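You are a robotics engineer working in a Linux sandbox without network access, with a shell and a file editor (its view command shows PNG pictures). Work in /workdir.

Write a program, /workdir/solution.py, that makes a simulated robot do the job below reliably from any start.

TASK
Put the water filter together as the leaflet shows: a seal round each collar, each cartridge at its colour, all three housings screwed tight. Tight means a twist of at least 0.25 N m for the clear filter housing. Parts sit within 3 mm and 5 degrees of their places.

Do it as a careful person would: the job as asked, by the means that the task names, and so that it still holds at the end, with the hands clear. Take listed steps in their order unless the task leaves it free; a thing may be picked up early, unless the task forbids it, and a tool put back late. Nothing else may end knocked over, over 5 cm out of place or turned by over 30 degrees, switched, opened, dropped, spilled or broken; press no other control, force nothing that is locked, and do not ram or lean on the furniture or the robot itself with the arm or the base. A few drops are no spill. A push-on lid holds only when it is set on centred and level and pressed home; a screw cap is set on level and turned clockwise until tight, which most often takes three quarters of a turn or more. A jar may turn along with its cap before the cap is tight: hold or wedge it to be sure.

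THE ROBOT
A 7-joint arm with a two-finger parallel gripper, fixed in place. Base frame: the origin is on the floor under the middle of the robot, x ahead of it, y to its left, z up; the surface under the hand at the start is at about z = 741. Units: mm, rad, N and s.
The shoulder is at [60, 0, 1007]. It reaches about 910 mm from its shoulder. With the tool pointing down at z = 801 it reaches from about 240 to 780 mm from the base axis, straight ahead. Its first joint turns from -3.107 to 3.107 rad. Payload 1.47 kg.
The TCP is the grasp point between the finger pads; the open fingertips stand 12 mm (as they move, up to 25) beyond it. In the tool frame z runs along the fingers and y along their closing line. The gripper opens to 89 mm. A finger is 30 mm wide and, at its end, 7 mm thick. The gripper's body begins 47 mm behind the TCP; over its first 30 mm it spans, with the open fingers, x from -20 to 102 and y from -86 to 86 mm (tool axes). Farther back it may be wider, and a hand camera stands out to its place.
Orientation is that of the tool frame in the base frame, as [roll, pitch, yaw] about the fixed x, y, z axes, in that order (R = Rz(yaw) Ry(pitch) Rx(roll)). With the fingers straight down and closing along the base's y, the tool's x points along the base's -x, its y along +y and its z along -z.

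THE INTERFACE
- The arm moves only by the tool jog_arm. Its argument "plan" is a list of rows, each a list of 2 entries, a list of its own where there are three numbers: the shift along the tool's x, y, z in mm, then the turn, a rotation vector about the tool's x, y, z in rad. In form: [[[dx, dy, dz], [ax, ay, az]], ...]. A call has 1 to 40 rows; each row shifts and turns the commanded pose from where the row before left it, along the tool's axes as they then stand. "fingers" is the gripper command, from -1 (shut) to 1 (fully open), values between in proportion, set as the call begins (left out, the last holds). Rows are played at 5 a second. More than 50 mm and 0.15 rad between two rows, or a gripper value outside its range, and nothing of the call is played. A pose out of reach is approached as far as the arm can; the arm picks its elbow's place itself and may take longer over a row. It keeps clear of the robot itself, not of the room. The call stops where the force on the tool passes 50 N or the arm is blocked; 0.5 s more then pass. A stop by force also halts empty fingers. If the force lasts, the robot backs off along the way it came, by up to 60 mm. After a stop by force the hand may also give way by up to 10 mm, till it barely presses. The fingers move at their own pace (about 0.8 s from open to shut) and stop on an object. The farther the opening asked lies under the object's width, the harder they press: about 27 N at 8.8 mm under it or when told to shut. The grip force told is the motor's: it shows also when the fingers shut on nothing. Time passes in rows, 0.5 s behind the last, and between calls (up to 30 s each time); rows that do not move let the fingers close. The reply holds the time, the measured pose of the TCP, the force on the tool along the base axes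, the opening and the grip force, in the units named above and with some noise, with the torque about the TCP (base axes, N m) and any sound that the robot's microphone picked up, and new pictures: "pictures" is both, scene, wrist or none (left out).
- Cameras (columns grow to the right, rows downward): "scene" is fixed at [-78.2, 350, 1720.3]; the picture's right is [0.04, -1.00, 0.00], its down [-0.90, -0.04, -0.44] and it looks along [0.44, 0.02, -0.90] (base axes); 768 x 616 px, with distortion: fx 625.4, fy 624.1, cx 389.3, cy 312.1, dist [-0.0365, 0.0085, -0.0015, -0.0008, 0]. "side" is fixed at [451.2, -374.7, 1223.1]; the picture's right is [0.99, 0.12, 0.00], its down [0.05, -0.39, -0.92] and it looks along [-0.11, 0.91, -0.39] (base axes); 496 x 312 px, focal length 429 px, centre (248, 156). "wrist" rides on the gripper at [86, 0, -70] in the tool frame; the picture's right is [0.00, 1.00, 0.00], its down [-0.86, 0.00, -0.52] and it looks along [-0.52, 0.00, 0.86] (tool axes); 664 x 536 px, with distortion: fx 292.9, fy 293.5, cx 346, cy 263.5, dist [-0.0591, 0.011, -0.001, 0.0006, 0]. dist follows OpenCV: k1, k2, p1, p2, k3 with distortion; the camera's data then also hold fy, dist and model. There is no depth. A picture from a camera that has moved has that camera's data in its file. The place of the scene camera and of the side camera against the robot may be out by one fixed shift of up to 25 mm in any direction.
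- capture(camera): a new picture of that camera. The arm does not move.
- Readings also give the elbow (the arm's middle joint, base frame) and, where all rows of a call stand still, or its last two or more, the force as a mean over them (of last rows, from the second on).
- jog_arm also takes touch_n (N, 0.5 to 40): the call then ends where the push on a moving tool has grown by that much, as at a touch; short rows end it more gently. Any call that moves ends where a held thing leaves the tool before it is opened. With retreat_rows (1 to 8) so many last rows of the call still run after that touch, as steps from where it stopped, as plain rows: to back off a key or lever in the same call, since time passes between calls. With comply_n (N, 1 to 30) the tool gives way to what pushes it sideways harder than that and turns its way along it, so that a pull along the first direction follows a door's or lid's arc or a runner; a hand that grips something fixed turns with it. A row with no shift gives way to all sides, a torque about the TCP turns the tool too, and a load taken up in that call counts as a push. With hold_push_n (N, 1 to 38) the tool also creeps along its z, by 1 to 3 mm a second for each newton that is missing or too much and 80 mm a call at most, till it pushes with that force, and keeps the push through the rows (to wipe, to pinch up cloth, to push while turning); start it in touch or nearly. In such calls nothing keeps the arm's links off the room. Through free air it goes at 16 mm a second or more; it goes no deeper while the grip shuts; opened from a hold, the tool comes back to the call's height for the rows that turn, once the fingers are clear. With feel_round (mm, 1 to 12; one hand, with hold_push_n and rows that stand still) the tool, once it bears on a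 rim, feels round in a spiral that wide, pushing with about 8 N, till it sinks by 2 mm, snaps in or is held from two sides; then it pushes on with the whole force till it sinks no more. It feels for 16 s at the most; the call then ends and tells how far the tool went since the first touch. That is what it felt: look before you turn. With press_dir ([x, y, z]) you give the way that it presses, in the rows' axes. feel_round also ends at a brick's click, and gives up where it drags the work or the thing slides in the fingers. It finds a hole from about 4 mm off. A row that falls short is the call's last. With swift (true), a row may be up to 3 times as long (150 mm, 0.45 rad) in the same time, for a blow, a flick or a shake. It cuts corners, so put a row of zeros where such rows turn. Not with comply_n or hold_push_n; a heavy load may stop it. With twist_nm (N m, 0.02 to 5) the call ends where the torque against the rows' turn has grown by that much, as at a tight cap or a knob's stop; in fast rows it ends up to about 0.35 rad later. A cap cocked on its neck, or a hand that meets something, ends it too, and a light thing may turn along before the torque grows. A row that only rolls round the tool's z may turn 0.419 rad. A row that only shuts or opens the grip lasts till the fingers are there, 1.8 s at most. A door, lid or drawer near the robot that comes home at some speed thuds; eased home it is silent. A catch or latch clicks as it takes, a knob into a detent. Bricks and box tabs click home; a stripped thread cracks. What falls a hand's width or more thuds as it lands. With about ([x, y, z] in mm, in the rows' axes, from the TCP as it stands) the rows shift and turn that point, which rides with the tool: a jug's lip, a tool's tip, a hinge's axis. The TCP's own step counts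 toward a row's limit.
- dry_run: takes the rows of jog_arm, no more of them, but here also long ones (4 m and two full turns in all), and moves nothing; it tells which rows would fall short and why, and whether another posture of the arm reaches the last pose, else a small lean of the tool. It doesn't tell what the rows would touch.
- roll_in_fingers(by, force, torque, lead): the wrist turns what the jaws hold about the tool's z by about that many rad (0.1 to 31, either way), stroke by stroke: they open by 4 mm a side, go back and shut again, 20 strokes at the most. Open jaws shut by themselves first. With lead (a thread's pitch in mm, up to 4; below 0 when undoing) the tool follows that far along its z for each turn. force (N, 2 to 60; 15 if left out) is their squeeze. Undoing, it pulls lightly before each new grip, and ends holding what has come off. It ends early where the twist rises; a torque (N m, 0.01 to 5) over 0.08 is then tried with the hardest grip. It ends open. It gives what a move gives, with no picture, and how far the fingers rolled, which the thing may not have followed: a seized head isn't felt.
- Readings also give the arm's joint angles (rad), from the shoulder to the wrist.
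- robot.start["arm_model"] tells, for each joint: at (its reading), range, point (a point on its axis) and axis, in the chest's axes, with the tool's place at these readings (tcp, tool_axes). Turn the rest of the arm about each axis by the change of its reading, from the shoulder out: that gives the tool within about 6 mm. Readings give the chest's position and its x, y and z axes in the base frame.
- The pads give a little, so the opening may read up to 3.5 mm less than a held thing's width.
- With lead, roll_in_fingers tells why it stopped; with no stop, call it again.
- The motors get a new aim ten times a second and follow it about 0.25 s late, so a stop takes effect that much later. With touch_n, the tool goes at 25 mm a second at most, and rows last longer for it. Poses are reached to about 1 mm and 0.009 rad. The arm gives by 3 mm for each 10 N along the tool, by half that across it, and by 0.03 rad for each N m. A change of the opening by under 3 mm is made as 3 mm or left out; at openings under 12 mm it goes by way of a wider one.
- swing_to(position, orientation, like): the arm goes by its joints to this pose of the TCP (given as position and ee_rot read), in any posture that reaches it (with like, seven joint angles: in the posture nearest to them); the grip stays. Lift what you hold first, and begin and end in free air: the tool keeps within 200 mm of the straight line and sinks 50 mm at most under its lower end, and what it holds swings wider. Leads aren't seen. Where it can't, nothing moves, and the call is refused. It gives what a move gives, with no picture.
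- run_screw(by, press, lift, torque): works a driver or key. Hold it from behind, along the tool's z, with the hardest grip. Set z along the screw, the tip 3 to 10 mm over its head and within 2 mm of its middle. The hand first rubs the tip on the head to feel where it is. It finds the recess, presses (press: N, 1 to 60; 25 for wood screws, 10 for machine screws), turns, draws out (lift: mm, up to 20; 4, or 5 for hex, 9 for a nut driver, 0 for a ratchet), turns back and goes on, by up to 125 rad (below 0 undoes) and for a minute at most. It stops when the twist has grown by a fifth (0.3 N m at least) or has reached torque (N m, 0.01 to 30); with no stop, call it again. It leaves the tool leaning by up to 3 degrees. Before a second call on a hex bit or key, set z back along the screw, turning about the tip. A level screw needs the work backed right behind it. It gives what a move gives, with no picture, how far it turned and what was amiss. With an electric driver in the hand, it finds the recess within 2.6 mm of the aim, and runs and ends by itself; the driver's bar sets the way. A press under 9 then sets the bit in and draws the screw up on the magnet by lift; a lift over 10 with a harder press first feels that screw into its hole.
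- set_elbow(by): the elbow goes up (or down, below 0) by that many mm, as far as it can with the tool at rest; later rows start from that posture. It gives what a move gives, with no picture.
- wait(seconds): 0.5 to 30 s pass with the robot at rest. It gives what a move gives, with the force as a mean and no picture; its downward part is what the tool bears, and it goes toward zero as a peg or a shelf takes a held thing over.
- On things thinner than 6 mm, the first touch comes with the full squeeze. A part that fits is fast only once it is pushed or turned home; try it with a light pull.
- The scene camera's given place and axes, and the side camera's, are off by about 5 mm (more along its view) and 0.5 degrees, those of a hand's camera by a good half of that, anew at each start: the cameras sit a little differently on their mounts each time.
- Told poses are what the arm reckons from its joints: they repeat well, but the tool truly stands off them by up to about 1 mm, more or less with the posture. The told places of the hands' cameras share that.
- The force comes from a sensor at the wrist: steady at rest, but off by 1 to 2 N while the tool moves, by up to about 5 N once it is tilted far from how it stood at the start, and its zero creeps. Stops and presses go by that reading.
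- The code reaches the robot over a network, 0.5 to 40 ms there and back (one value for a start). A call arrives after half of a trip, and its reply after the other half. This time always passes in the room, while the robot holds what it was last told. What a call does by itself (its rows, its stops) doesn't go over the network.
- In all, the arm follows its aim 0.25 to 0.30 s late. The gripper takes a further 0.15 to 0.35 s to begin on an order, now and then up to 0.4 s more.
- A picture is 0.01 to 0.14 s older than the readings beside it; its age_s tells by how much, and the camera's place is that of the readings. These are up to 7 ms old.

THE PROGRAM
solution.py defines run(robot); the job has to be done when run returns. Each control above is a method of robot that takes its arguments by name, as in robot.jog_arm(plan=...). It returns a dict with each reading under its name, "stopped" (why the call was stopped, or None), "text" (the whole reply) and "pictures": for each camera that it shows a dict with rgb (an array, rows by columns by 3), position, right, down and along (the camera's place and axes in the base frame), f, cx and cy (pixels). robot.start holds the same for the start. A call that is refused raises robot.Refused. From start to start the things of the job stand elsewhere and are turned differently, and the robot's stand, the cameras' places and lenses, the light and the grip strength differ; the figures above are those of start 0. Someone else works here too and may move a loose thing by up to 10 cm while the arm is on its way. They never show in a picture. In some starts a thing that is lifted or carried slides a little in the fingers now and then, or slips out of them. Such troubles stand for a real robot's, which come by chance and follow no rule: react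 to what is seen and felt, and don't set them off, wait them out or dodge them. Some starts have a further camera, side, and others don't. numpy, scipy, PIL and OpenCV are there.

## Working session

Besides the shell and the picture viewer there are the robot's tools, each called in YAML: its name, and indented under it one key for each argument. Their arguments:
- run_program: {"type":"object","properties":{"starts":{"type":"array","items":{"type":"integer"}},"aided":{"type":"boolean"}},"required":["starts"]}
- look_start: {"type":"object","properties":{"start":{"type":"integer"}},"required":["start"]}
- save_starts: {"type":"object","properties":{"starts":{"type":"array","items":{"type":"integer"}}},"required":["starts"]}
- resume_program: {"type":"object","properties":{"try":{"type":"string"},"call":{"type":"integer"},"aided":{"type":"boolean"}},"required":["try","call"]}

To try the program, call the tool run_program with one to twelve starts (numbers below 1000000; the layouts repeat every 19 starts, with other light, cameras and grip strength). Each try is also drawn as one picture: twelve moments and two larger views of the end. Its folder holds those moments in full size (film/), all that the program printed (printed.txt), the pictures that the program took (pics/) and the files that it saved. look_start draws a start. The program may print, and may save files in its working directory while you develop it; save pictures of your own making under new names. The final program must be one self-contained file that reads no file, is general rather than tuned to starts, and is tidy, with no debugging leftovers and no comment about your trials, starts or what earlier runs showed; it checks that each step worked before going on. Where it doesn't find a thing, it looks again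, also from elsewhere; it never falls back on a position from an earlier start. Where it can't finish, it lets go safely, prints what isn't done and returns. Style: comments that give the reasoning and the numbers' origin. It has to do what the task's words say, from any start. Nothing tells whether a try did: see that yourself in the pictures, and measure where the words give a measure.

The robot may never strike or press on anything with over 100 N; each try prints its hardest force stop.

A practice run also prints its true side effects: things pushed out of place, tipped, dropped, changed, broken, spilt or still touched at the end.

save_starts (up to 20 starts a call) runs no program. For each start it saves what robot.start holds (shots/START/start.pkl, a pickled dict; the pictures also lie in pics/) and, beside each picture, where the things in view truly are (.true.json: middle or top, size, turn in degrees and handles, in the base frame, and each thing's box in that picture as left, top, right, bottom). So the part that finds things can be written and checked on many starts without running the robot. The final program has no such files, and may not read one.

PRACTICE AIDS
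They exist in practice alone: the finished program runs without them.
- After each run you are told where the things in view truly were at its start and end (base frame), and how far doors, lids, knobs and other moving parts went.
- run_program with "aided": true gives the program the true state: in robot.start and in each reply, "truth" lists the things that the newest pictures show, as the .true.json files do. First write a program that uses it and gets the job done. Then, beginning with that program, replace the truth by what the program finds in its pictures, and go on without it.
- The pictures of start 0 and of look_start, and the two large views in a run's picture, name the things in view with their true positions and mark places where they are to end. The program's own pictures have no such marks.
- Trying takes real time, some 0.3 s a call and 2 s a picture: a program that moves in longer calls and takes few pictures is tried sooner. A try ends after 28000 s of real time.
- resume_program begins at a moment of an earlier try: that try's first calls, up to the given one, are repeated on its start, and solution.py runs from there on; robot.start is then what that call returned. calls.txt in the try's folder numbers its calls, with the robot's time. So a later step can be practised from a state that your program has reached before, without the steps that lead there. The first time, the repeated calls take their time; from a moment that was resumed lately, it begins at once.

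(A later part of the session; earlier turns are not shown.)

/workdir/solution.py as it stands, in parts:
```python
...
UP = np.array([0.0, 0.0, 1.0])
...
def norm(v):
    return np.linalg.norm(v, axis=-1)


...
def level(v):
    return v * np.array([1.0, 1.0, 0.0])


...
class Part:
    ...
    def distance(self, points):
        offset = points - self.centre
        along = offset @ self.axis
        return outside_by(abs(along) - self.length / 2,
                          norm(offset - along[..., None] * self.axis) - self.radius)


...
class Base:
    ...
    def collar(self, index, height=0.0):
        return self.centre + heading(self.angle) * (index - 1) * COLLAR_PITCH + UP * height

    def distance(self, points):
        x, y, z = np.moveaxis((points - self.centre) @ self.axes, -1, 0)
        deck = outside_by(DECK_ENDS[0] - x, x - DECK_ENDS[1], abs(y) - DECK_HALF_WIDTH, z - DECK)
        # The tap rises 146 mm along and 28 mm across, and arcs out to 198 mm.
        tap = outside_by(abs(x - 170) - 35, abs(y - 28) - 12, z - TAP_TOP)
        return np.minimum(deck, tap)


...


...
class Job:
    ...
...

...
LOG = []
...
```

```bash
        elbow straight, wrist straight, and wrist over the shoulder."""
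        ends = np.minimum(q - self.low, self.high - q).min(axis=1)
        wrist = norm(level(self.forward(q)[2][:, 5] - self.shoulder))
        return np.column_stack([ends - 0.2, q[:, 3] - 0.55, q[:, 5] - 0.35, (wrist - 190) / self.LEVER])

    def follow(self, q, poses):
        """The postures along a path as jog_arm takes it, by the least joint motion; None if it can't."""
        q, postures = q[None], []
        for p, R in poses:
            before = q
            for _ in range(3):
                q, error = self.step(q, p, R)
            if error[0] > 1 or abs(q - before).max() > 0.4 or np.any((q < self.low + 0.06) | (q > self.high - 0.06)):
                return None
            postures.append(q[0])
        return np.array(postures)


def line(start, end, step=40.0, turn=0.12):
    """Poses at even steps from one pose (left out) to another."""
    shift, twist = end[0] - start[0], rotvec(end[1] @ start[1].T)
    count = int(max(1, np.ceil(norm(shift) / step), np.ceil(norm(twist) / turn)))
    return [(start[0] + shift * f, rotation(twist, f) @ start[1]) for f in np.arange(1, count + 1) / count]


class Arm:
    """Moves the tool by poses in the base frame and keeps it, and what it holds, off known things."""

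    def __init__(self, robot):
        self.robot = robot
        self.kinematics = Kinematics(robot.start)
        self.held = None        # the Part in the fingers, in the tool frame
        self.least_width = 0.0  # the opening under which that part must be gone
        self.read(robot.start)
        self.aim = self.pose    # the commanded pose, from which the rows of jog_arm count

    def read(self, reply):
        self.reply = reply
        self.p = np.array(reply['position'], dtype=float)
        self.R = Rotation.from_euler('xyz', reply['ee_rot']).as_matrix()
        self.q = np.array(reply['joint angles'])
        self.opening = reply['grip_width']

    @property
    def pose(self):
        return self.p, self.R

    def outward(self, point):
        return unit(level(point - self.kinematics.shoulder))

    def jog(self, rows, **options):
        self.read(self.robot.jog_arm(plan=rows, **options))
        return self.reply['stopped']

    def check_hold(self):
        if self.held and self.opening < self.least_width:
            kind, self.held, self.aim = self.held.kind, None, self.pose
            raise Trouble(f'the {kind} part left the fingers')

    def play(self, poses, **options):
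        """Go through the poses. Returns whether something stopped the arm."""
        for first in range(0, len(poses), 40):
            rows = []
            for p, R in poses[first:first + 40]:
                back = self.aim[1].T
                rows.append([(back @ (p - self.aim[0])).tolist(), rotvec(back @ R).tolist()])
                self.aim = (p, R)
            stopped = self.jog(rows, **options)
            # Poses are reached to about 1 mm and 0.01 rad; far more means that a row fell short.
            short = norm(self.p - self.aim[0]) > 5 or norm(rotvec(self.R.T @ self.aim[1])) > 0.05
            if stopped or short:
                self.aim = self.pose
            self.check_hold()
            if stopped:
                return True
            if short:
                raise Trouble('the arm fell short of its aim')
        return False

    def move(self, p, R=None, step=20.0):
        """A straight move through free air."""
        if self.play(line(self.aim, (p, self.aim[1] if R is None else R), step)):
            raise Trouble(f'the arm was stopped: {self.reply["stopped"]}')

    def feel(self, p, R=None, force=4.0, step=4.0):
        """A slow straight move that ends at a touch. Returns whether it touched."""
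        return self.play(line(self.aim, (p, self.aim[1] if R is None else R), step), touch_n=force)

    def trim(self, point, target):
        """Bring a point of the tool frame onto a target, as nearly as the servos allow."""
        for _ in range(3):
            error = target - (self.p + self.R @ point)
            if norm(level(error)) < 0.5 and abs(error[2]) < 2:
                break
            self.move(self.aim[0] + error * (1.0 if norm(error) > 2 else 0.7))

    def set_opening(self, opening):
        self.jog([STILL] * 2, fingers=float(np.clip(2 * opening / FULL_OPENING - 1, -1, 1)))

    def take(self, part, width, tolerance):
        """Shut the fingers on a part and check by the opening that it is between them."""
        self.set_opening(0)
        if abs(self.opening - width) > tolerance:
            raise Trouble(f'the fingers shut to {self.opening} mm on the {part.kind} part, not to {width}')
        self.held, self.least_width = part.seen_from(*self.pose), width - tolerance

    def release(self, opening):
        self.held = None
        self.set_opening(opening)

    # Planning ---------------------------------------------------------------------------------
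    def gaps(self, p, R, q, opening, things, held=None):
        """Least distance from hand, wrist and held part to each thing: poses by things."""
        local = hand_points(opening)
        if held:
            local = np.vstack([local, held.surface()])
        joints = self.kinematics.forward(q)[2]
        # Flange, wrist and forearm are taken as balls of 60 mm radius.
        balls = np.stack([joints[:, 6], joints[:, 6] - 90 * R[:, :, 2], joints[:, 5],
                          0.7 * joints[:, 5] + 0.3 * joints[:, 3]], axis=1)
        points = p[:, None] + local @ R.transpose(0, 2, 1)
        return np.column_stack([np.minimum(thing.distance(points).min(axis=1),
                                           thing.distance(balls).min(axis=1) - 60) for thing in things])

    def rank(self, stations, cost, opening, things):
        """Order the ways of doing something, best first, leaving out those that can't be done.

        Each station is a pair of arrays, positions and tool axes, with one entry for each way.
        """
        cost = np.array(cost, dtype=float)
        for p, R in stations:
            ways = np.flatnonzero(np.isfinite(cost))
            if len(ways):
                q, awkward = self.kinematics.solve(p[ways], R[ways])
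                gaps = self.gaps(p[ways], R[ways], q, opening, things)
                crowded = np.where(gaps.min(axis=1) > 0.5, 4 * np.exp(-np.maximum(gaps, 0) / 10).sum(axis=1), np.inf)
                cost[ways] += awkward / len(stations) + crowded
        return [way for way in np.argsort(cost) if np.isfinite(cost[way])]

    def routes(self, goal):
        """Paths to a pose: the direct one, then ever higher ones, also drawn in towards the shoulder."""
        kinematics = self.kinematics
        for rise, radius in product([None, 0, 50, 100, 150, 220, 300], [np.inf, 620, 520, 420]):
            corners = []
            for p, R in (self.aim, goal):
                if rise is not None:
                    p = level(p) + UP * (max(self.aim[0][2], goal[0][2]) + rise)
                    p = p - self.outward(p) * max(0, norm(level(p - kinematics.shoulder)) - radius)
                corners.append((p, R))
            if rise is None and np.isfinite(radius):
                continue
            up = line(self.aim, corners[0], 25)
            postures = kinematics.follow(self.q, up)
            last, awkward = kinematics.solve(corners[1][0][None], corners[1][1][None])
            if postures is None or np.isinf(awkward[0]):
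                continue
            # The tool turns as it does when the joints go evenly from one posture to the other.
            # That way round, the last joint never has to pass its end stop.
            first, shift = postures[-1], corners[1][0] - corners[0][0]
            count = int(max(2, norm(shift) / 40, abs(last - first).max() / 0.1))
            shares = np.arange(1, count) / count
            tools = kinematics.forward(first + shares[:, None] * (last - first))[1]
            path = up
            for pose in [*zip(corners[0][0] + shares[:, None] * shift, tools), corners[1]]:
                path += line(path[-1], pose, 48, 0.14)
            yield path + line(corners[1], goal, 25)

    def travel(self, goal, things, then=()):
        """Go to a pose by a clear path from which the poses in `then` can be reached as well.

        Returns False, without having moved, if there is none.
        """
        onward = [goal]
        for pose in then:
            onward += line(onward[-1], pose)
        for path in self.routes(goal):
            postures = self.kinematics.follow(self.q, path + onward)
            if postures is None:
                continue
            p, R = (np.array(column) for column in zip(self.aim, *path))
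            gaps = self.gaps(p, R, np.vstack([self.q, postures[:len(path)]]), self.opening, things, self.held)
            # Keep 25 mm from everything, or as much as the two ends of the path have.
            if np.all(gaps.min(axis=0) > np.minimum(25, np.minimum(gaps[0], gaps[-1]) - 1.5)):
                if self.play(path):
                    raise Trouble(f'the arm was stopped: {self.reply["stopped"]}')
                return True
        return False

    def go_best(self, stations, cost, opening, things, passed=()):
        """Travel to the first station of the best way, and return that way's number (None: no way).

        The things in `passed` are kept clear of on the journey only: the hand is to work on them.
        """
        for way in self.rank(stations, cost, opening, things)[:12]:
            poses = [(p[way], R[way]) for p, R in stations]
            if self.travel(poses[0], [*things, *passed], poses[1:]):
                return way
        return None

    def raise_elbow(self):
        """Jogging lets the elbow wander sideways; swing it back up. The tool must be in free air."""
        q, awkward = self.kinematics.solve(self.aim[0][None], self.aim[1][None])
        if abs(self.q[2]) < 0.65 or np.isinf(awkward[0]):
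            return
        try:
            self.read(self.robot.swing_to(position=self.aim[0].tolist(), like=q[0].tolist(),
                                          orientation=Rotation.from_matrix(self.aim[1]).as_euler('xyz').tolist()))
        except self.robot.Refused:
            return
        self.aim = self.pose


E
cat > src/c_view.py <<'E'
# ---------------------------------------------------------------------------------------------
# Pictures
# ---------------------------------------------------------------------------------------------
def sample(image, uv):
    """The image's values at any array of pixel positions."""
    flat = uv.reshape(-1, 2).astype(np.float32)
    rows = np.resize(flat, (len(flat) // 1000 + 1, 1000, 2))    # remap wants a picture-like map
    values = cv2.remap(image, rows, None, cv2.INTER_LINEAR, borderMode=cv2.BORDER_REPLICATE)
    return values.reshape(-1, *image.shape[2:])[:len(flat)].reshape(*uv.shape[:-1], *image.shape[2:])


def plane_grid(centre, half, step):
    """A square of points on the level plane through a centre."""
    x, y = np.meshgrid(*[np.arange(-half, half + step / 2, step)] * 2)
    return centre + np.dstack([x, y, np.zeros_like(x)])


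class View:
    """A picture of the hand camera with its geometry."""

    def __init__(self, picture, mount):
        self.rgb = picture['rgb'].astype(np.float32)
        self.grey = self.rgb.mean(axis=2)
        self.told_p = np.array(picture['position'], dtype=float)
        self.told_R = np.column_stack([picture['right'], picture['down'], picture['along']])
        self.focal = np.array([picture['f'], picture.get('fy', picture['f'])])
        self.middle = np.array([picture['cx'], picture['cy']])
        self.dist = np.array(picture.get('dist', np.zeros(5)), dtype=float)
        self.set_mount(mount)

    def set_mount(self, mount):
        """Correct the told place by how the camera truly sits: shift and turn in its own axes."""
        self.p = self.told_p + self.told_R @ mount[:3]
        self.R = self.told_R @ rotation(mount[3:])

    def project(self, points):
        local = (points - self.p) @ self.R
        depth = np.maximum(local[..., 2], 1.0)
        x, y = local[..., 0] / depth, local[..., 1] / depth
        k1, k2, p1, p2, k3 = self.dist
        r2 = np.minimum(x * x + y * y, 4.0)
        radial = 1 + r2 * (k1 + r2 * (k2 + r2 * k3))
        return np.stack([x * radial + 2 * p1 * x * y + p2 * (r2 + 2 * x * x),
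                         y * radial + 2 * p2 * x * y + p1 * (r2 + 2 * y * y)], axis=-1) * self.focal + self.middle

    def rays(self, uv):
        flat = cv2.undistortPoints(((uv - self.middle) / self.focal).reshape(-1, 1, 2), np.eye(3), self.dist)
        return unit(np.column_stack([flat[:, 0], np.ones(len(flat))]) @ self.R.T).reshape(*uv.shape[:-1], 3)

    def on_level(self, uv, z):
        """Where the pixels' rays meet the level plane at height z."""
        rays = self.rays(uv)
        return self.p + rays * (z - self.p[2]) / np.minimum(rays[..., 2:], -0.05)

    def shows(self, points, border=4):
        """Whether points lie in the part of the picture that the open fingers leave free.

        That is the part down to 0.16 focal lengths under the picture's centre.
        """
        u, v = np.moveaxis(self.project(points), -1, 0)
        return ((u > border) & (u < self.grey.shape[1] - border) & (v > border)
                & (v < self.middle[1] + 0.16 * self.focal[1] - border))


# ---------------------------------------------------------------------------------------------
# Finding the filter base, and calibrating the camera on it
# ---------------------------------------------------------------------------------------------
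def ring_kernel(step, *bands):
    """A filter made of rings (inner radius, outer radius, weight), each averaged over its area."""
    half = np.ceil(max(outer for _, outer, _ in bands) / step) * step
    radius = norm(plane_grid(np.zeros(3), half, step))
    masks = [((radius >= inner) & (radius < outer), weight) for inner, outer, weight in bands]
    return sum(mask * weight / mask.sum() for mask, weight in masks)


def spigot_pixel(view, guess, reach):
    """The middle of a spigot's dark bore (3.75 mm radius, in a bright rim to 5.5 mm), or None."""
    if not view.shows(guess, 8):
        return None
    grid = plane_grid(guess, reach + 6, 0.25)
    patch = sample(view.grey, view.project(grid))
    response = cv2.filter2D(patch, -1, ring_kernel(0.25, (0, 3.3, -1), (4.2, 5.5, 1)))
    response[norm(grid - guess) > reach] = 0
    peak = np.unravel_index(response.argmax(), response.shape)
    if response[peak] < 0.25 * np.percentile(patch, 95):
        return None
    weight = np.maximum(response - 0.8 * response[peak], 0) * (norm(grid - grid[peak]) < 3)
    return view.project(np.tensordot(weight, grid, 2) / weight.sum())


def calibrate(views, base, mount, reach):
    """Fit the camera's mount and the base's pose to the spigots in views from all round."""
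    seen = [(view, index, spigot_pixel(view, base.collar(index, SPIGOT_TOP), reach))
            for view in views for index in range(3)]
    seen = [sighting for sighting in seen if sighting[2] is not None]
    if len(seen) < 5:
        raise Trouble('the spigots of the filter base are not to be seen')

    def misfit(x):
        for view in views:
            view.set_mount(x[4:])
        errors = [view.project(Base(x[:3], x[3]).collar(index, SPIGOT_TOP)) - uv for view, index, uv in seen]
        # A bore is found to half a pixel; the mount is told to about 3 mm and 0.3 degrees.
        return np.r_[np.ravel(errors) / 0.5, x[4:7] / 3, x[7:] / np.radians(0.3)]

    x = least_squares(misfit, np.r_[base.centre, base.angle, mount], loss='soft_l1', x_scale='jac').x
    if np.median(abs(misfit(x)[:-6])) > 2:
        raise Trouble('the spigots do not fit the filter base')
    return Base(x[:3], x[3]), x[4:]


E
cat > src/e_job.py <<'E'
# ---------------------------------------------------------------------------------------------
# The job
# ---------------------------------------------------------------------------------------------
TIGHT = 0.4     # N m asked of the wrist: the 0.25 required, and a margin for sensor and friction


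class Job:
    def __init__(self, robot):
        self.robot = robot
        self.arm = Arm(robot)
        self.mount = np.zeros(6)
        self.table = Table(TABLE_GUESS)
        self.base = None
        self.leaflet = None
        self.loose = []         # parts seen lying about
        self.fitted = {}        # (collar, kind): the part there

    def things(self, *without):
        known = [self.table, self.base, self.leaflet, *self.loose, *self.fitted.values()]
        return [thing for thing in known if thing is not None and thing not in without]

    # Looking ----------------------------------------------------------------------------------
    def picture(self):
        return View(self.robot.capture(camera='wrist')['pictures']['wrist'], self.mount)

    def view_of(self, target, distance, aside=0.0, spin=0.0, floor=200.0):
        """Picture a point from about straight above, or from `aside` rad to the left of that.

        With no spin, the picture's top is away from the robot. The TCP stays `floor` over the table.
        """
        arm = self.arm
        if arm.opening < FULL_OPENING - 3:
            arm.set_opening(FULL_OPENING)
        out = arm.outward(target)
        lean, turn, farther = combinations(np.radians(np.arange(-50, 41, 10)), np.radians([0, -25, 25, -50, 50]),
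                                           [0, 50, 100, 160])
        # The middle of the picture's free part lies 15 degrees off the tool's z, seen from the
        # camera's place in the tool frame.
        sight = np.array([-np.sin(np.radians(15)), 0, np.cos(np.radians(15))])
        R = (rotation(np.cross(out, UP), lean) @ rotation(out, -aside)
             @ pointing_down(bearing(out) + spin + turn) @ shortest_turn(sight, UP))
        p = target - R @ np.array([85.0, 0.0, -70.0]) - (distance + farther)[:, None] * (R @ sight)
        cost = 2 * lean ** 2 + 2 * abs(turn) + farther / 100
        cost[p[:, 2] < self.table.z + floor] = np.inf
        if arm.go_best([(p, R)], cost, FULL_OPENING, self.things()) is None:
            raise Trouble('the camera cannot be brought to where it should look')
        return self.picture()

    def stereo(self, target, distance=400.0, floor=200.0):
        """Two pictures of a place, 25 degrees apart, the nearer one first."""
        side = np.sign(np.cross(self.arm.outward(target), self.arm.p - target)[2]) or 1
        return [self.view_of(target, distance, aside, floor=floor) for aside in (0.22 * side, -0.22 * side)]

    def rise(self):
        """Take the hand up to where nothing on the table reaches, and put the elbow up."""
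        arm = self.arm
        out = arm.outward(arm.p)
        radius, turn = combinations([400, 460, 520], turns(12))
        p = level(arm.kinematics.shoulder) + radius[:, None] * out + UP * (self.table.z + LEAFLET_TOP + 110)
        R = pointing_down(bearing(out) + turn)
        arm.go_best([(p, R)], 0.3 * abs(wrap(turn)) + radius / 200, arm.opening, self.things())
        arm.raise_elbow()

    def find_base(self):
        """Find the filter base and the leaflet, and calibrate the camera."""
        self.rise()
        # The scene camera is set up to watch the work, so the search begins where it points.
        scene = self.robot.start['pictures']['scene']
        p, along = np.array(scene['position']), np.array(scene['along'])
        first = p + along * (TABLE_GUESS - p[2]) / along[2]
        shoulder = level(self.arm.kinematics.shoulder) + UP * TABLE_GUESS
        for turn, radius in product([0, 0.5, -0.5, 1.0, -1.0, 1.5, -1.5], [600, 450]):
            target = shoulder + radius * heading(bearing(first - shoulder) + turn)
            try:
                views = self.stereo(target, 460, floor=LEAFLET_TOP + 70)
                base, _ = calibrate(views, self.spot_base(views, target), self.mount, 9)
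                break
            except Trouble as trouble:
                print(f'Looking elsewhere: {trouble}.')
        else:
            raise Trouble('the filter base was not found')
        self.base, self.table = base, Table(base.centre[2])
        views += self.stereo(base.centre + 120 * self.arm.outward(base.centre) + 60 * UP, 420, floor=LEAFLET_TOP + 70)
        self.leaflet = self.spot_leaflet(views)
        # Turning the camera about the vertical tells an error of its mount from one of the base's place.
        for spin, distance, aside in [(1.5, 300, 0.0), (0.7, 200, 0.3), (-0.7, 200, -0.3), (-1.5, 300, 0.0), (-2.5, 220, 0.0)]:
            views.append(self.view_of(base.collar(1, SPIGOT_TOP), distance, aside, spin, floor=165))
        self.base, self.mount = calibrate(views, base, self.mount, 10)
        self.base, self.mount = calibrate(views, self.base, self.mount, 3)
        self.table = Table(self.base.centre[2])

    def look_at(self, place):
        """Bring the list of loose parts up to date round a place."""
        views = self.stereo(level(place) + UP * (self.table.z + 40))
        found = self.spot_parts(views)
        unseen = [old for old in self.loose if not all(view.shows(old.surface(), 10).all() for view in views)
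                  and not any(new.kind == old.kind and (new.kind in COLOURS or norm(new.centre - old.centre) < 45)
                              for new in found)]
        self.loose = found + unseen
        return found

    def places_to_look(self):
        """Places that between them show the table round the base, the nearer ones first."""
        along, across, _ = self.base.axes.T
        if across @ self.arm.outward(self.base.centre) < 0:
            along, across = -along, -across
        return [self.base.centre + a * along + b * across for a, b in
                [(-270, 60), (-230, -150), (230, -150), (270, 40), (0, -180), (0, 100), (-480, -50), (450, -50)]]

    def survey(self):
        """Look round until every part of the kit is accounted for."""
        for place in self.places_to_look():
            self.look_at(place)
            if len(self.loose) + len(self.fitted) >= 9:
                return

    def find(self, kind):
        """A loose part of this kind, just seen. The nearest goes first, which clears the way to the rest."""
        def reach(part):
            return norm(level(part.centre - self.arm.kinematics.shoulder)) + 1000 * part.lying

        known = sorted((part for part in self.loose if part.kind == kind), key=reach)
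        for place in [part.centre for part in known] + self.places_to_look():
            found = [part for part in self.look_at(place) if part.kind == kind]
            if found:
                return min(found, key=lambda part: norm(part.centre - place))
        raise Trouble(f'no loose {kind} part is to be seen')

    # Taking hold ------------------------------------------------------------------------------
    def approach(self, part, p, R, cost, opening, back, lift):
        """Choose one of the grasps (p, R) and stop `back` mm short of it.

        Returns the part as seen from there and the grasp, or None if none of them can be had.
        """
        arm = self.arm
        stations = [(p - back * R[:, :, 2], R), (p, R), (p + lift * UP, R)]
        way = arm.go_best(stations, cost, opening, self.things(part), passed=[part])
        if way is None:
            return None
        seen = self.confirm(part)
        arm.set_opening(opening)
        turn = shortest_turn(part.axis, seen.axis) if part.lying else np.eye(3)
        return seen, seen.centre + turn @ (p[way] - part.centre), turn @ R[way]

    def grasp(self, part, p, R, cost, opening, width, back, lift):
        """Take a cartridge or housing by one of the grasps and lift it. Returns False if none can be had."""
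        arm = self.arm
        chosen = self.approach(part, p, R, cost, opening, back, lift)
        if chosen is None:
            return False
        seen, p, R = chosen
        arm.move(p - back * R[:, 2], R)
        if arm.feel(p, step=5) and norm(arm.p - p) > 4:
            raise Trouble(f'the hand met something on its way to the {part.kind} part')
        arm.take(seen, width, 6)
        self.loose.remove(part)
        arm.move(arm.aim[0] + 25 * UP, step=10)
        return True

    def pick_seal(self, seal):
        """Pinch the seal's cord, one finger inside the ring and one outside: so it stays round."""
        arm = self.arm
        angle, side = combinations(turns(24), [-1, 1])
        R = pointing_down(angle)
        spoke = side[:, None] * R[:, :, 1]
        spoke = unit(spoke - UP * (spoke @ seal.axis)[:, None] / seal.axis[2])
        # The flat inner finger meets the ring with its edges, 20 mm from the centre, and the outer
        # one at 29 mm. So the TCP belongs at 24.5 mm, and the opening will read about 9 mm.
        p = seal.centre + 24.5 * spoke + UP * (finger_reach(24) + 4)
        # A seal that lies aslant is taken where it is highest.
        chosen = self.approach(seal, p, R, -20 * spoke[:, 2], 24, 60, 40)
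        if chosen is None:
            raise Trouble('the seal is out of reach')
        seen, p, R = chosen
        if arm.feel(p + 2 * UP, step=5):
            raise Trouble('the hand met something on its way to the seal')
        arm.trim(np.zeros(3), p + 2 * UP)
        # The cord is only 4 mm thick, so feel for what it lies on and pinch just above that.
        arm.feel(arm.aim[0] - 12 * UP, force=2, step=1)
        arm.move(arm.aim[0] + 0.8 * UP)
        arm.take(seen, 8, 5.5)
        self.loose.remove(seal)
        arm.move(arm.aim[0] + 40 * UP, step=10)

    def pick_cartridge(self, cartridge):
        """Take a standing cartridge 15 mm under its top, leaning the tool outwards if it is far off."""
        out = self.arm.outward(cartridge.centre)
        angle, lean = combinations(turns(24), np.radians([0, -12, 12, -24, 24, -36, 36, 45]))
        R = pointing_down(bearing(out) + angle) @ rotation(np.array([0.0, 1.0, 0.0]), lean)
        p = np.tile(cartridge.top - 15 * cartridge.axis, (len(R), 1))
        if not self.grasp(cartridge, p, R, 2 * abs(lean), 62, 2 * cartridge.radius, 70, 120):
            raise Trouble(f'the {cartridge.kind} cartridge is out of reach')

    def pick_housing(self, housing):
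        """Take a standing housing by two flats of its hexagon, the fingertips just off its shoulder."""
        R = pointing_down(housing.corner + turns(6))
        p = np.tile(housing.top + UP * (finger_reach(CAP_FLATS) - CAP_HEIGHT + 0.5), (6, 1))
        return self.grasp(housing, p, R, np.zeros(6), 56, CAP_FLATS, 50, 30)

    def pick_lying(self, part, leans):
        """Take a lying part round its body, with the tool leaning by one of these angles towards its top."""
        lean, shift, roll, flip = combinations(np.radians(leans), [22, 8, -8, -22], np.radians([0, -12, 12]), [0, np.pi])
        R = (rotation(part.axis, roll) @ rotation(np.cross(UP, part.axis), lean)
             @ pointing_down(bearing(part.axis) + flip))
        # The fingertips reach 12 mm past the axis: enough to hold, and clear of the table.
        width = 2 * part.radius
        p = part.centre + shift[:, None] * part.axis - (finger_reach(width) - 12) * R[:, :, 2]
        cost = 2 * abs(lean - lean[0]) + 3 * abs(roll) + abs(shift - (22 if min(leans) > 0 else 0)) / 20
        return self.grasp(part, p, R, cost, width + 16, width, 75, 40)

    # Setting down -----------------------------------------------------------------------------
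    def set_down(self, spots, spot_cost, upright):
        """Stand the held part on one of the free spots, or lay it there with its top towards the robot."""
        arm, held = self.arm, self.arm.held
        axis = arm.R @ held.axis
        index, angle = combinations(range(len(spots)), turns(18))
        index = index.astype(int)
        R = rotation(UP, angle) @ shortest_turn(axis, UP if upright else unit(level(axis))) @ arm.R
        p = spots[index] + UP * (held.length / 2 if upright else held.radius) - R @ held.centre
        cost = spot_cost[index] + 2 * dot(R @ held.axis, arm.outward(spots[index]))
        opening = arm.opening + 18
        away = p - 60 * R[:, :, 2] + 20 * UP
        way = arm.go_best([(p + 30 * UP, R), (p, R), (away, R)], cost, opening, self.things())
        if way is None:
            raise Trouble(f'there is no room to set the {held.kind} part down')
        if not arm.feel(p[way] + 6 * UP, force=3) and not arm.feel(p[way] - 20 * UP, force=3, step=1.5):
            raise Trouble(f'the {held.kind} part did not meet the table')
        self.loose.append(held.moved(*arm.pose))
        arm.release(opening)
        arm.move(away[way], step=10)

    def fetch(self, kind):
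        """Get a cartridge or housing into the hand, upright and held from above.

        One that lies is first stood on the table. For that the tool must lean towards the part's
        top, so that it still points downwards once the part is upright. Where the arm does not
        reach so far, the part is first laid down nearer and the other way round.
        """
        for _ in range(4):
            part = self.find(kind)
            if not part.lying and kind in COLOURS:
                return self.pick_cartridge(part)
            if not part.lying and self.pick_housing(part):
                return
            if not part.lying:
                raise Trouble('the housing stands out of reach')
            if self.pick_lying(part, [25, 32, 18]):
                self.set_down(*self.free_spots(part, part.radius), upright=True)
            elif self.pick_lying(part, [0, -12, -24, -32, 12]):
                self.set_down(*self.free_spots(part, part.length / 2), upright=False)
            else:
                raise Trouble(f'the {kind} part lies out of reach')
        raise Trouble(f'the {kind} part does not stay upright')

    # Fitting ----------------------------------------------------------------------------------
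    def upright_grasps(self):
        """The tool's axes with the held part upright, for all turns about the vertical."""
        return rotation(UP, turns(36)) @ shortest_turn(self.arm.R @ self.arm.held.axis, UP) @ self.arm.R

    def fit_seal(self, collar):
        arm = self.arm
        self.pick_seal(self.find('seal'))
        over = self.base.collar(collar, SPIGOT_TOP + 8)
        R = pointing_down(turns(36))
        p = over - R @ arm.held.centre
        if arm.go_best([(p + 35 * UP, R), (p - 12 * UP, R)], np.zeros(36), 15, self.things()) is None:
            raise Trouble('the collar is out of reach')
        self.check_before_fitting(collar)
        arm.trim(arm.held.centre, self.base.collar(collar, SPIGOT_TOP + 8))
        # The inner finger lands on the collar's rim; let go there, the seal drops round the collar.
        arm.feel(arm.aim[0] - 18 * UP, force=2, step=1.5)
        arm.release(15)
        arm.move(arm.aim[0] + 50 * UP, step=10)

    def fit_cartridge(self, collar):
        arm = self.arm
        self.fetch(COLOURS[collar])
        R = self.upright_grasps()
        p = self.base.collar(collar, DECK) - R @ arm.held.foot
        things = self.things(self.fitted.get((collar, 'seal')))
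        if arm.go_best([(p + 55 * UP, R), (p, R), (p - 50 * R[:, :, 2], R)], np.zeros(36), 54, things) is None:
            raise Trouble('the collar is out of reach')
        self.check_before_fitting(collar)
        arm.trim(arm.held.foot, self.base.collar(collar, SPIGOT_TOP + 6))
        arm.feel(arm.aim[0] - (SPIGOT_TOP + 12 - DECK) * UP, force=4, step=2)
        print('cartridge foot', arm.held.moved(*arm.pose).foot - self.base.collar(collar, DECK))
        arm.release(54)
        arm.move(arm.aim[0] - 50 * arm.R[:, 2], step=10)

    def fit_housing(self, collar):
        arm = self.arm
        self.fetch('housing')
        # The mouth has to clear the cartridge. If the arm does not reach that high so far out, the
        # housing goes on leaning towards the robot: its bore leaves 11 mm of play.
        clear = DECK + 110 + 8
        angle, lean = combinations(turns(24), np.radians([0, 3, 6]))
        upright = rotation(UP, angle) @ self.upright_grasps()[0]
        leaning = rotation(np.cross(arm.outward(self.base.collar(collar)), UP), lean) @ upright
        stations = [(self.base.collar(collar, height) - R @ arm.held.foot, R)
                    for height, R in [(clear + 15, leaning), (SPIGOT_TOP, upright)]]
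        # Beginning with the last joint far back leaves it most of a turn for the first stroke.
        cost = 10 * lean + 0.3 * arm.kinematics.solve(*stations[1])[0][:, 6]
        way = arm.go_best(stations, cost, 52, self.things())
        if way is None:
            raise Trouble('the collar is out of reach')
        self.check_before_fitting(collar)
        arm.trim(arm.held.foot, self.base.collar(collar, clear))
        low = self.base.collar(collar, SPIGOT_TOP)
        if arm.feel(low - upright[way] @ arm.held.foot, upright[way], step=5):
            raise Trouble('the housing caught on the cartridge')
        arm.trim(arm.held.foot, low)
        arm.feel(arm.aim[0] - 20 * UP, force=5, step=1.5)
        print('housing foot', arm.held.moved(*arm.pose).foot - self.base.collar(collar, THREAD_START))
        self.screw(collar)

    def screw(self, collar):
        """Turn the held housing clockwise, stroke by stroke, until the wrist feels it tight."""
        arm = self.arm
        arm.held = None
        grip = 139 + finger_reach(CAP_FLATS) - CAP_HEIGHT + 0.5     # TCP over the mouth
        for _ in range(8):
            room = arm.kinematics.high[6] - 0.35 - arm.q[6]
            rows = int(np.clip(room / 0.14, 1, 40))
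            stopped = arm.jog([[[0, 0, 0], [0, 0, 0.14]]] * rows, hold_push_n=5, twist_nm=TIGHT - 0.05)
            arm.aim = arm.pose
            height = arm.p[2] - grip - self.table.z
            print('stroke', rows, height, arm.reply['torque'], arm.opening, stopped)
            if stopped:
                break
            # Let go, and come back to the same flats a whole number of sixths of a turn earlier.
            p, angle = self.base.collar(collar, height + grip), bearing(arm.R[:, 0])
            arm.release(52)
            arm.aim = arm.pose
            arm.move(p + 8 * UP)
            back = np.pi / 3 * int((arm.q[6] - arm.kinematics.low[6] - 0.3) / (np.pi / 3))
            arm.play([(p + 8 * UP, pointing_down(angle + back * share)) for share in np.arange(1, 41) / 40])
            arm.trim(np.zeros(3), p + 8 * UP)
            arm.move(arm.aim[0] + UP * (p[2] - arm.p[2]), step=4)
            arm.set_opening(0)
        arm.release(52)
        arm.aim = arm.pose
        arm.move(arm.p + 25 * UP, step=10)

    def run(self):
        self.find_base()
        self.survey()
        for fit, kinds in [(self.fit_seal, ['seal'] * 3), (self.fit_cartridge, COLOURS), (self.fit_housing, ['housing'] * 3)]:
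            for collar, kind in enumerate(kinds):
                for attempt in range(3):
                    try:
                        fit(collar)
                        self.fitted[collar, kind] = self.seated(collar, kind)
                        self.inspect()
                        break
                    except Trouble as trouble:
                        print('TROUBLE', collar, kind, trouble)
                        if self.arm.held: return
                        self.arm.release(min(89, self.arm.opening + 15))
                        self.arm.move(self.arm.aim[0] - 50 * self.arm.R[:, 2])
                if abs(self.arm.q[2]) > 0.9: self.rise()
        self.rise()

    def seated(self, collar, kind):
        part = Part(kind, self.base.collar(collar, THREAD_END if kind == 'housing' else DECK), UP)
        return replace(part, centre=part.top)


def run(robot):
    Job(robot).run()
E
cat > src/z_log.py <<'E'


# ======== development overlay: logging ========
import pickle, sys, time, traceback
np.set_printoptions(precision=1, suppress=True, linewidth=200)
LOG = []
_pic = Job.picture
def _picture(self):
    rep = self.robot.capture(camera='wrist')
    v = View(rep['pictures']['wrist'], self.mount); v.truth = rep.get('truth'); v.n = len(LOG)
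    f = sys._getframe(1); names = []
    while f: names.append(f.f_code.co_name); f = f.f_back
    pic = dict(rep['pictures']['wrist']); pic['rgb'] = cv2.imencode('.png', pic['rgb'])[1]
    h = self.arm.held
    LOG.append(dict(pic=pic, truth=v.truth, by=names[:6], pose=self.arm.pose, opening=self.arm.opening, t=self.arm.reply['time'], mount=self.mount,
                    base=self.base and (self.base.centre, self.base.angle), held=h and (h.kind, h.centre, h.axis), fitted=list(self.fitted),
                    leaflet=self.leaflet and dict(self.leaflet.__dict__), loose=[dict(p.__dict__) for p in self.loose]))
    TRACE.append(f'PIC {v.n} {names[:4]}')
    return v
Job.picture = _picture
TRACE = []
_jog = Arm.jog
def _jog2(self, rows, **o):
    s = _jog(self, rows, **o); r = self.reply
    f = sys._getframe(1); names = []
    while f and len(names) < 5: names.append(f.f_code.co_name); f = f.f_back
    TRACE.append(f"{r['time']} {'<'.join(names)} n{len(rows)} {o} p{self.p} e{self.p-self.aim[0]} F{r['ft_force']} T{r['torque'][2]} w{r['grip_width']} q{self.q} {r.get('sound') or ''} {(s or '')[:90]}")
    if r.get('sound'): print('SOUND', r['time'], r['sound'])
    return s
Arm.jog = _jog2
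_print = print
def print(*a):
    TRACE.append('>> ' + ' '.join(map(str, a))); _print(f'[{len(LOG)}]', *a)
_run = run
def run(robot):
    t = time.process_time()
    try: _run(robot)
    except Exception: print(traceback.format_exc())
    pickle.dump(LOG, open('log.pkl', 'wb')); open('trace.txt', 'w').write('\n'.join(TRACE))
    print('cpu', round(time.process_time() - t)); _print(' ' * 1600)
E
cat > src/y_aid.py <<'E'


# ======== development overlay: truth in place of vision ========
def true_parts(views):
    T = {(t['name'], tuple(t['centre'])): t for v in views[-1:] for t in v.truth}
    out = []
    for t in T.values():
        n = t['name']; c = np.array(t['centre'], float); a = np.radians(t['yaw'])
        kind = 'seal' if 'ring' in n else 'housing' if 'housing' in n else n.split()[0] if 'cartridge' in n else None
        if kind:
            ly = kind != 'seal' and t['foot_top_z'][1] - t['foot_top_z'][0] < 80
            out.append(Part(kind, c, heading(a) if ly else UP, a))
    return out
def tr(views, name): return [t for v in views for t in v.truth if name in t['name']][-1]
def spot_base(self, views, target):
    t = tr(views, 'filter base'); a = np.radians(t['yaw'])
    return Base(np.r_[t['centre'][:2], t['foot_top_z'][0]] - 22.1 * heading(a), a)
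def spot_leaflet(self, views):
    t = tr(views, 'filter leaflet'); a = np.radians(t['yaw'] + 90)
    return Leaflet(np.r_[t['centre'][:2], t['foot_top_z'][0]] - 96.5 * heading(a), a, np.radians(25))
def spot_parts(self, views):
    return [p for p in true_parts(views) if min(norm(level(p.centre - self.base.collar(k))) for k in range(3)) > 10 and all(v.shows(p.centre) for v in views)]
def confirm(self, part):
    c = [p for p in true_parts([self.picture()]) if p.kind == part.kind and norm(p.centre - part.centre) < 8]
    if not c: raise Trouble('moved')
    return c[0]
def check_before_fitting(self, collar):
    h = self.arm.held.moved(*self.arm.pose); v = self.picture()
    t = min(v.truth, key=lambda t: norm(np.array(t['centre']) - h.centre))
    print('in hand', t['name'], np.array(t['centre']) - h.centre, t['tilt'], 'base', spot_base(self, [v], 0).centre - self.base.centre)
    if norm(np.array(t['centre']) - h.centre) > 2: self.arm.held = replace(h, centre=np.array(t['centre'])).seen_from(*self.arm.pose)
def inspect(self):
    self.stereo(self.base.collar(1, 70), 300, 230)
for f in (spot_base, spot_leaflet, spot_parts, confirm, check_before_fitting, inspect): setattr(Job, f.__name__, f)
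E
cat src/{a_head,b_arm,c_view,e_job,y_aid,z_log}.py > solution.py && python3 -c "
import solution as S,pickle,numpy as np,time
st=pickle.load(open('shots/0/start.pkl','rb'));k=S.Kinematics(st)
t=time.time();print(k.solve(np.array([[500.,200,900]]*500),S.pointing_down(S.turns(500)))[1][::40],time.time()-t)"
```

```text
[0.2 0.2 0.2 0.2 0.2 0.2 0.5 inf 0.7 0.2 0.2 0.2 0.2] 0.029280424118041992
```

run_program:
  starts: [3]
  aided: true

```text
start 3: the program ran to its end; ended at 363 s after 242 calls; force stops 0; side effects: wf housing0 is still touched; picture: runs/015_start3/film.png
truly, at the start (base frame, mm): water filter base middle [582.0, 339.0, 802.0], turned -42.0 degrees; red seal ring middle [398.0, 312.0, 753.0], turned -41.0 degrees; white filter cartridge middle [728.0, 98.0, 794.0], turned -151.0 degrees; red seal ring middle [462.0, 256.0, 753.0], turned -41.0 degrees; black filter cartridge middle [647.0, 85.0, 794.0], turned -148.0 degrees; red seal ring middle [526.0, 200.0, 753.0], turned -41.0 degrees; orange filter cartridge middle [820.0, 161.0, 794.0], turned -93.0 degrees; clear filter housing middle [331.0, 431.0, 768.0], turned 42.0 degrees; clear filter housing middle [342.0, 564.0, 768.0], turned 150.0 degrees; clear filter housing middle [453.0, 663.0, 768.0], turned -18.0 degrees; seal rest middle [462.0, 256.0, 745.0], turned -41.0 degrees
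truly, at the end (base frame, mm): water filter base middle [582.0, 339.0, 802.0], turned -42.0 degrees; red seal ring middle [501.0, 410.0, 779.0], turned -119.0 degrees; white filter cartridge middle [501.0, 411.0, 832.0], turned 157.0 degrees; red seal ring middle [565.0, 354.0, 779.0], turned -141.0 degrees; black filter cartridge middle [564.0, 354.0, 832.0], turned -118.0 degrees; red seal ring middle [628.0, 297.0, 779.0], turned -177.0 degrees; orange filter cartridge middle [628.0, 298.0, 832.0], turned -101.0 degrees; clear filter housing middle [331.0, 432.0, 792.0], turned -54.0 degrees; clear filter housing middle [342.0, 564.0, 768.0], turned 150.0 degrees; clear filter housing middle [453.0, 663.0, 768.0], turned -18.0 degrees; seal rest middle [462.0, 256.0, 745.0], turned -41.0 degrees; clear sweets lid middle [228.0, 718.0, 780.0], turned -49.0 degrees; water filter leaflet middle [754.0, 522.0, 871.0], turned -51.0 degrees
dge foot [-0.2  0.5  1.2]
[50] in hand black filter cartridge [-0.4 -0.1 -0.3] 0 base [ 1.  -0.6  1.1]
[50] cartridge foot [-0.2 -0.1  1.2]
[55] TROUBLE 2 orange the orange part left the fingers
[63] in hand orange filter cartridge [-0.3  0.5 -0.8] 0 base [ 1.  -0.6  1.1]
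[63] cartridge foot [ 0.9 -0.4  1.3]
[68] Traceback (most recent call last):
  File "solution.py", line 1059, in run
    try: _run(robot)
         ~~~~^^^^^^^
  File "solution.py", line 988, in run
    Job(robot).run()
    ~~~~~~~~~~~~~~^^
  File "solution.py", line 970, in run
    fit(collar)
    ~~~^^^^^^^^
  File "solution.py", line 911, in fit_housing
    self.fetch('housing')
    ~~~~~~~~~~^^^^^^^^^^^
  File "solution.py", line 867, in fetch
    self.set_down(*self.free_spots(part, part.radius), upright=True)
                   ^^^^^^^^^^^^^^^
AttributeError: 'Job' object has no attribute 'free_spots'

[68] cpu 6
```

```bash
cd /workdir; cat runs/015*/printed.txt | cut -c1-200
```

```text
[21] in hand red seal ring [-0.6 -0.9 -0.6] 0 base [ 1.  -0.6  1.1]
[27] in hand red seal ring [0.1 0.1 0.4] 0 base [ 1.  -0.6  1.1]
[32] TROUBLE 2 seal the seal part left the fingers
[38] in hand red seal ring [-0.2 -1.   0.1] 0 base [ 1.  -0.6  1.1]
[44] in hand white filter cartridge [-0.5 -0.4 -0.3] 0 base [ 1.  -0.6  1.1]
[44] cartridge foot [-0.2  0.5  1.2]
[50] in hand black filter cartridge [-0.4 -0.1 -0.3] 0 base [ 1.  -0.6  1.1]
[50] cartridge foot [-0.2 -0.1  1.2]
[55] TROUBLE 2 orange the orange part left the fingers
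[63] in hand orange filter cartridge [-0.3  0.5 -0.8] 0 base [ 1.  -0.6  1.1]
[63] cartridge foot [ 0.9 -0.4  1.3]
[68] Traceback (most recent call last):
  File "solution.py", line 1059, in run
    try: _run(robot)
         ~~~~^^^^^^^
  File "solution.py", line 988, in run
    Job(robot).run()
    ~~~~~~~~~~~~~~^^
  File "solution.py", line 970, in run
    fit(collar)
    ~~~^^^^^^^^
  File "solution.py", line 911, in fit_housing
    self.fetch('housing')
    ~~~~~~~~~~^^^^^^^^^^^
  File "solution.py", line 867, in fetch
    self.set_down(*self.free_spots(part, part.radius), upright=True)
                   ^^^^^^^^^^^^^^^
AttributeError: 'Job' object has no attribute 'free_spots'

[68] cpu 6
                                                                                                                                                                                                        
```

```bash
cd /workdir && grep -B5 -A2 TROUBLE runs/015*/trace.txt | cut -c1-330; wc -l solution.py
```

```text
147.9 play<feel<pick_seal<fit_seal<run n12 {'touch_n': 2} p[550.2 193.  775.9] e[-0.4 -0.   3.7] F[-0.8, -0.9, 0.4] T0.01 w24.5 q[ 0.6  0.5 -0.2  2.   0.2  0.7 -1. ]  stopped in row 12: the force on the tool changed by as much as was asked; the commanded po
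148.7 play<move<pick_seal<fit_seal<run n1 {} p[550.  193.  776.8] e[-0.2  0.   0.1] F[-0.8, -0.8, 0.3] T0.0 w24.5 q[ 0.6  0.5 -0.2  2.   0.2  0.7 -1. ]  
150.0 set_opening<take<pick_seal<fit_seal<run n2 {'fingers': -1.0} p[550.  193.  776.8] e[-0.2  0.   0.1] F[-0.7, -0.8, 0.1] T0.0 w8.4 q[ 0.6  0.5 -0.2  2.   0.2  0.7 -1. ]  
151.4 play<move<pick_seal<fit_seal<run n4 {} p[549.2 192.9 816.8] e[-1.  -0.1  0.1] F[-0.3, -1.0, -0.2] T0.0 w8.4 q[ 0.6  0.4 -0.2  2.   0.1  0.8 -1. ]  
152.6 play<travel<go_best<fit_seal<run n23 {} p[557.7 205.8 823.2] e[-54.1 -73.3 -41.6] F[-1.1, -0.9, 0.1] T0.01 w0.0 q[ 0.6  0.4 -0.3  1.9  0.1  0.8 -0.7]  stopped in row 4: the held thing left the tool; the commanded pose is now the measured one
>> TROUBLE 2 seal the seal part left the fingers
154.2 set_opening<release<run<run<run n2 {'fingers': -0.6629213483146068} p[557.6 205.8 823.3] e[-0.1  0.   0.1] F[-0.5, -1.0, -0.2] T0.01 w14.7 q[ 0.6  0.4 -0.3  1.9  0.1  0.8 -0.7]  
155.3 play<move<run<run<run n3 {} p[557.6 205.7 873.4] e[ 0.  -0.5  0.2] F[-0.3, -0.8, -0.2] T0.01 w14.7 q[ 0.6  0.3 -0.3  1.9  0.1  0.9 -0.7]  
--
288.4 play<move<grasp<pick_cartridge<fetch n1 {} p[799.  143.2 898.1] e[0.2 1.2 0.2] F[-0.5, -0.8, 0.0] T0.02 w61.6 q[ 0.4  0.9 -0.4  1.1  0.7  0.9 -0.9]  
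292.0 play<feel<grasp<pick_cartridge<fetch n15 {'touch_n': 4.0} p[820.1 162.2 833. ] e[ 0.1  1.2 -1. ] F[-0.9, -1.0, 0.2] T0.02 w61.6 q[ 0.3  1.1 -0.4  0.9  0.7  0.9 -0.9]  
293.5 set_opening<take<grasp<pick_cartridge<fetch n2 {'fingers': -1.0} p[820.2 162.1 833.8] e[ 0.2  1.1 -0.2] F[-0.5, -1.2, 0.1] T0.03 w37.4 q[ 0.3  1.1 -0.4  0.9  0.7  0.9 -0.9]  
294.7 play<move<grasp<pick_cartridge<fetch n3 {} p[820.9 161.8 858.7] e[ 0.9  0.8 -0.3] F[-0.4, -1.0, -1.2] T0.04 w37.4 q[ 0.3  1.  -0.4  0.9  0.7  0.9 -0.9]  
296.4 play<travel<go_best<fit_cartridge<run n33 {} p[701.1 137.2 909.3] e[  71.8 -160.8  -16.4] F[-0.7, -1.3, -0.1] T0.04 w0.0 q[ 0.6  0.5 -0.5  1.7  0.7  0.7 -1. ]  stopped in row 6: the held thing left the tool; the commanded pose is now the measured one
>> TROUBLE 2 orange the orange part left the fingers
297.8 set_opening<release<run<run<run n2 {'fingers': -0.6629213483146068} p[701.1 137.3 909.3] e[0.  0.1 0. ] F[-0.6, -1.0, 0.2] T0.04 w14.7 q[ 0.6  0.5 -0.5  1.7  0.7  0.7 -1. ]  
298.9 play<move<run<run<run n3 {} p[686.2 123.9 954.1] e[ 0.1  0.3 -0.9] F[0.1, -0.8, -0.1] T0.06 w14.7 q[ 0.6  0.4 -0.5  1.7  0.6  0.8 -1. ]  
1062 solution.py
```

```bash
cd /workdir && cat >> src/y_aid.py <<'E'
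def free_spots(self, part, radius):
    pts = np.array([l['centre'] for e in LOG for l in e['loose']] + [self.base.collar(0), self.base.collar(2), self.leaflet.foot])
    seals = [Part('seal', l['centre'], UP) for l in max(LOG, key=lambda e: len(e['loose']))['loose'] if l['kind'] == 'seal']
    hull = cv2.convexHull(pts[:, :2].astype(np.float32))
    g = plane_grid(level(part.centre) + UP * self.table.z, 450, 30).reshape(-1, 3)
    inside = np.array([cv2.pointPolygonTest(hull, tuple(p[:2]), True) for p in g])
    room = np.min([t.distance(g + 15 * UP) for t in self.things(self.table) + seals], axis=0) - radius
    r = norm(level(g - self.arm.kinematics.shoulder))
    cost = norm(g - part.centre) / 150 + 3 * np.exp(-room / 25) + 2 * np.exp(-(inside + 10) / 20) + abs(r - (480 if radius > 40 else 540)) / 100
    cost[(inside < 0) | (room < 15) | (r > (560 if radius > 40 else 660)) | (r < 330)] = np.inf
    o = [i for i in np.argsort(cost)[:30] if np.isfinite(cost[i])]
    return g[o], cost[o]
Job.free_spots = free_spots
E
cat src/{a_head,b_arm,c_view,e_job,y_aid,z_log}.py > solution.py
```

```text
(no output)
```

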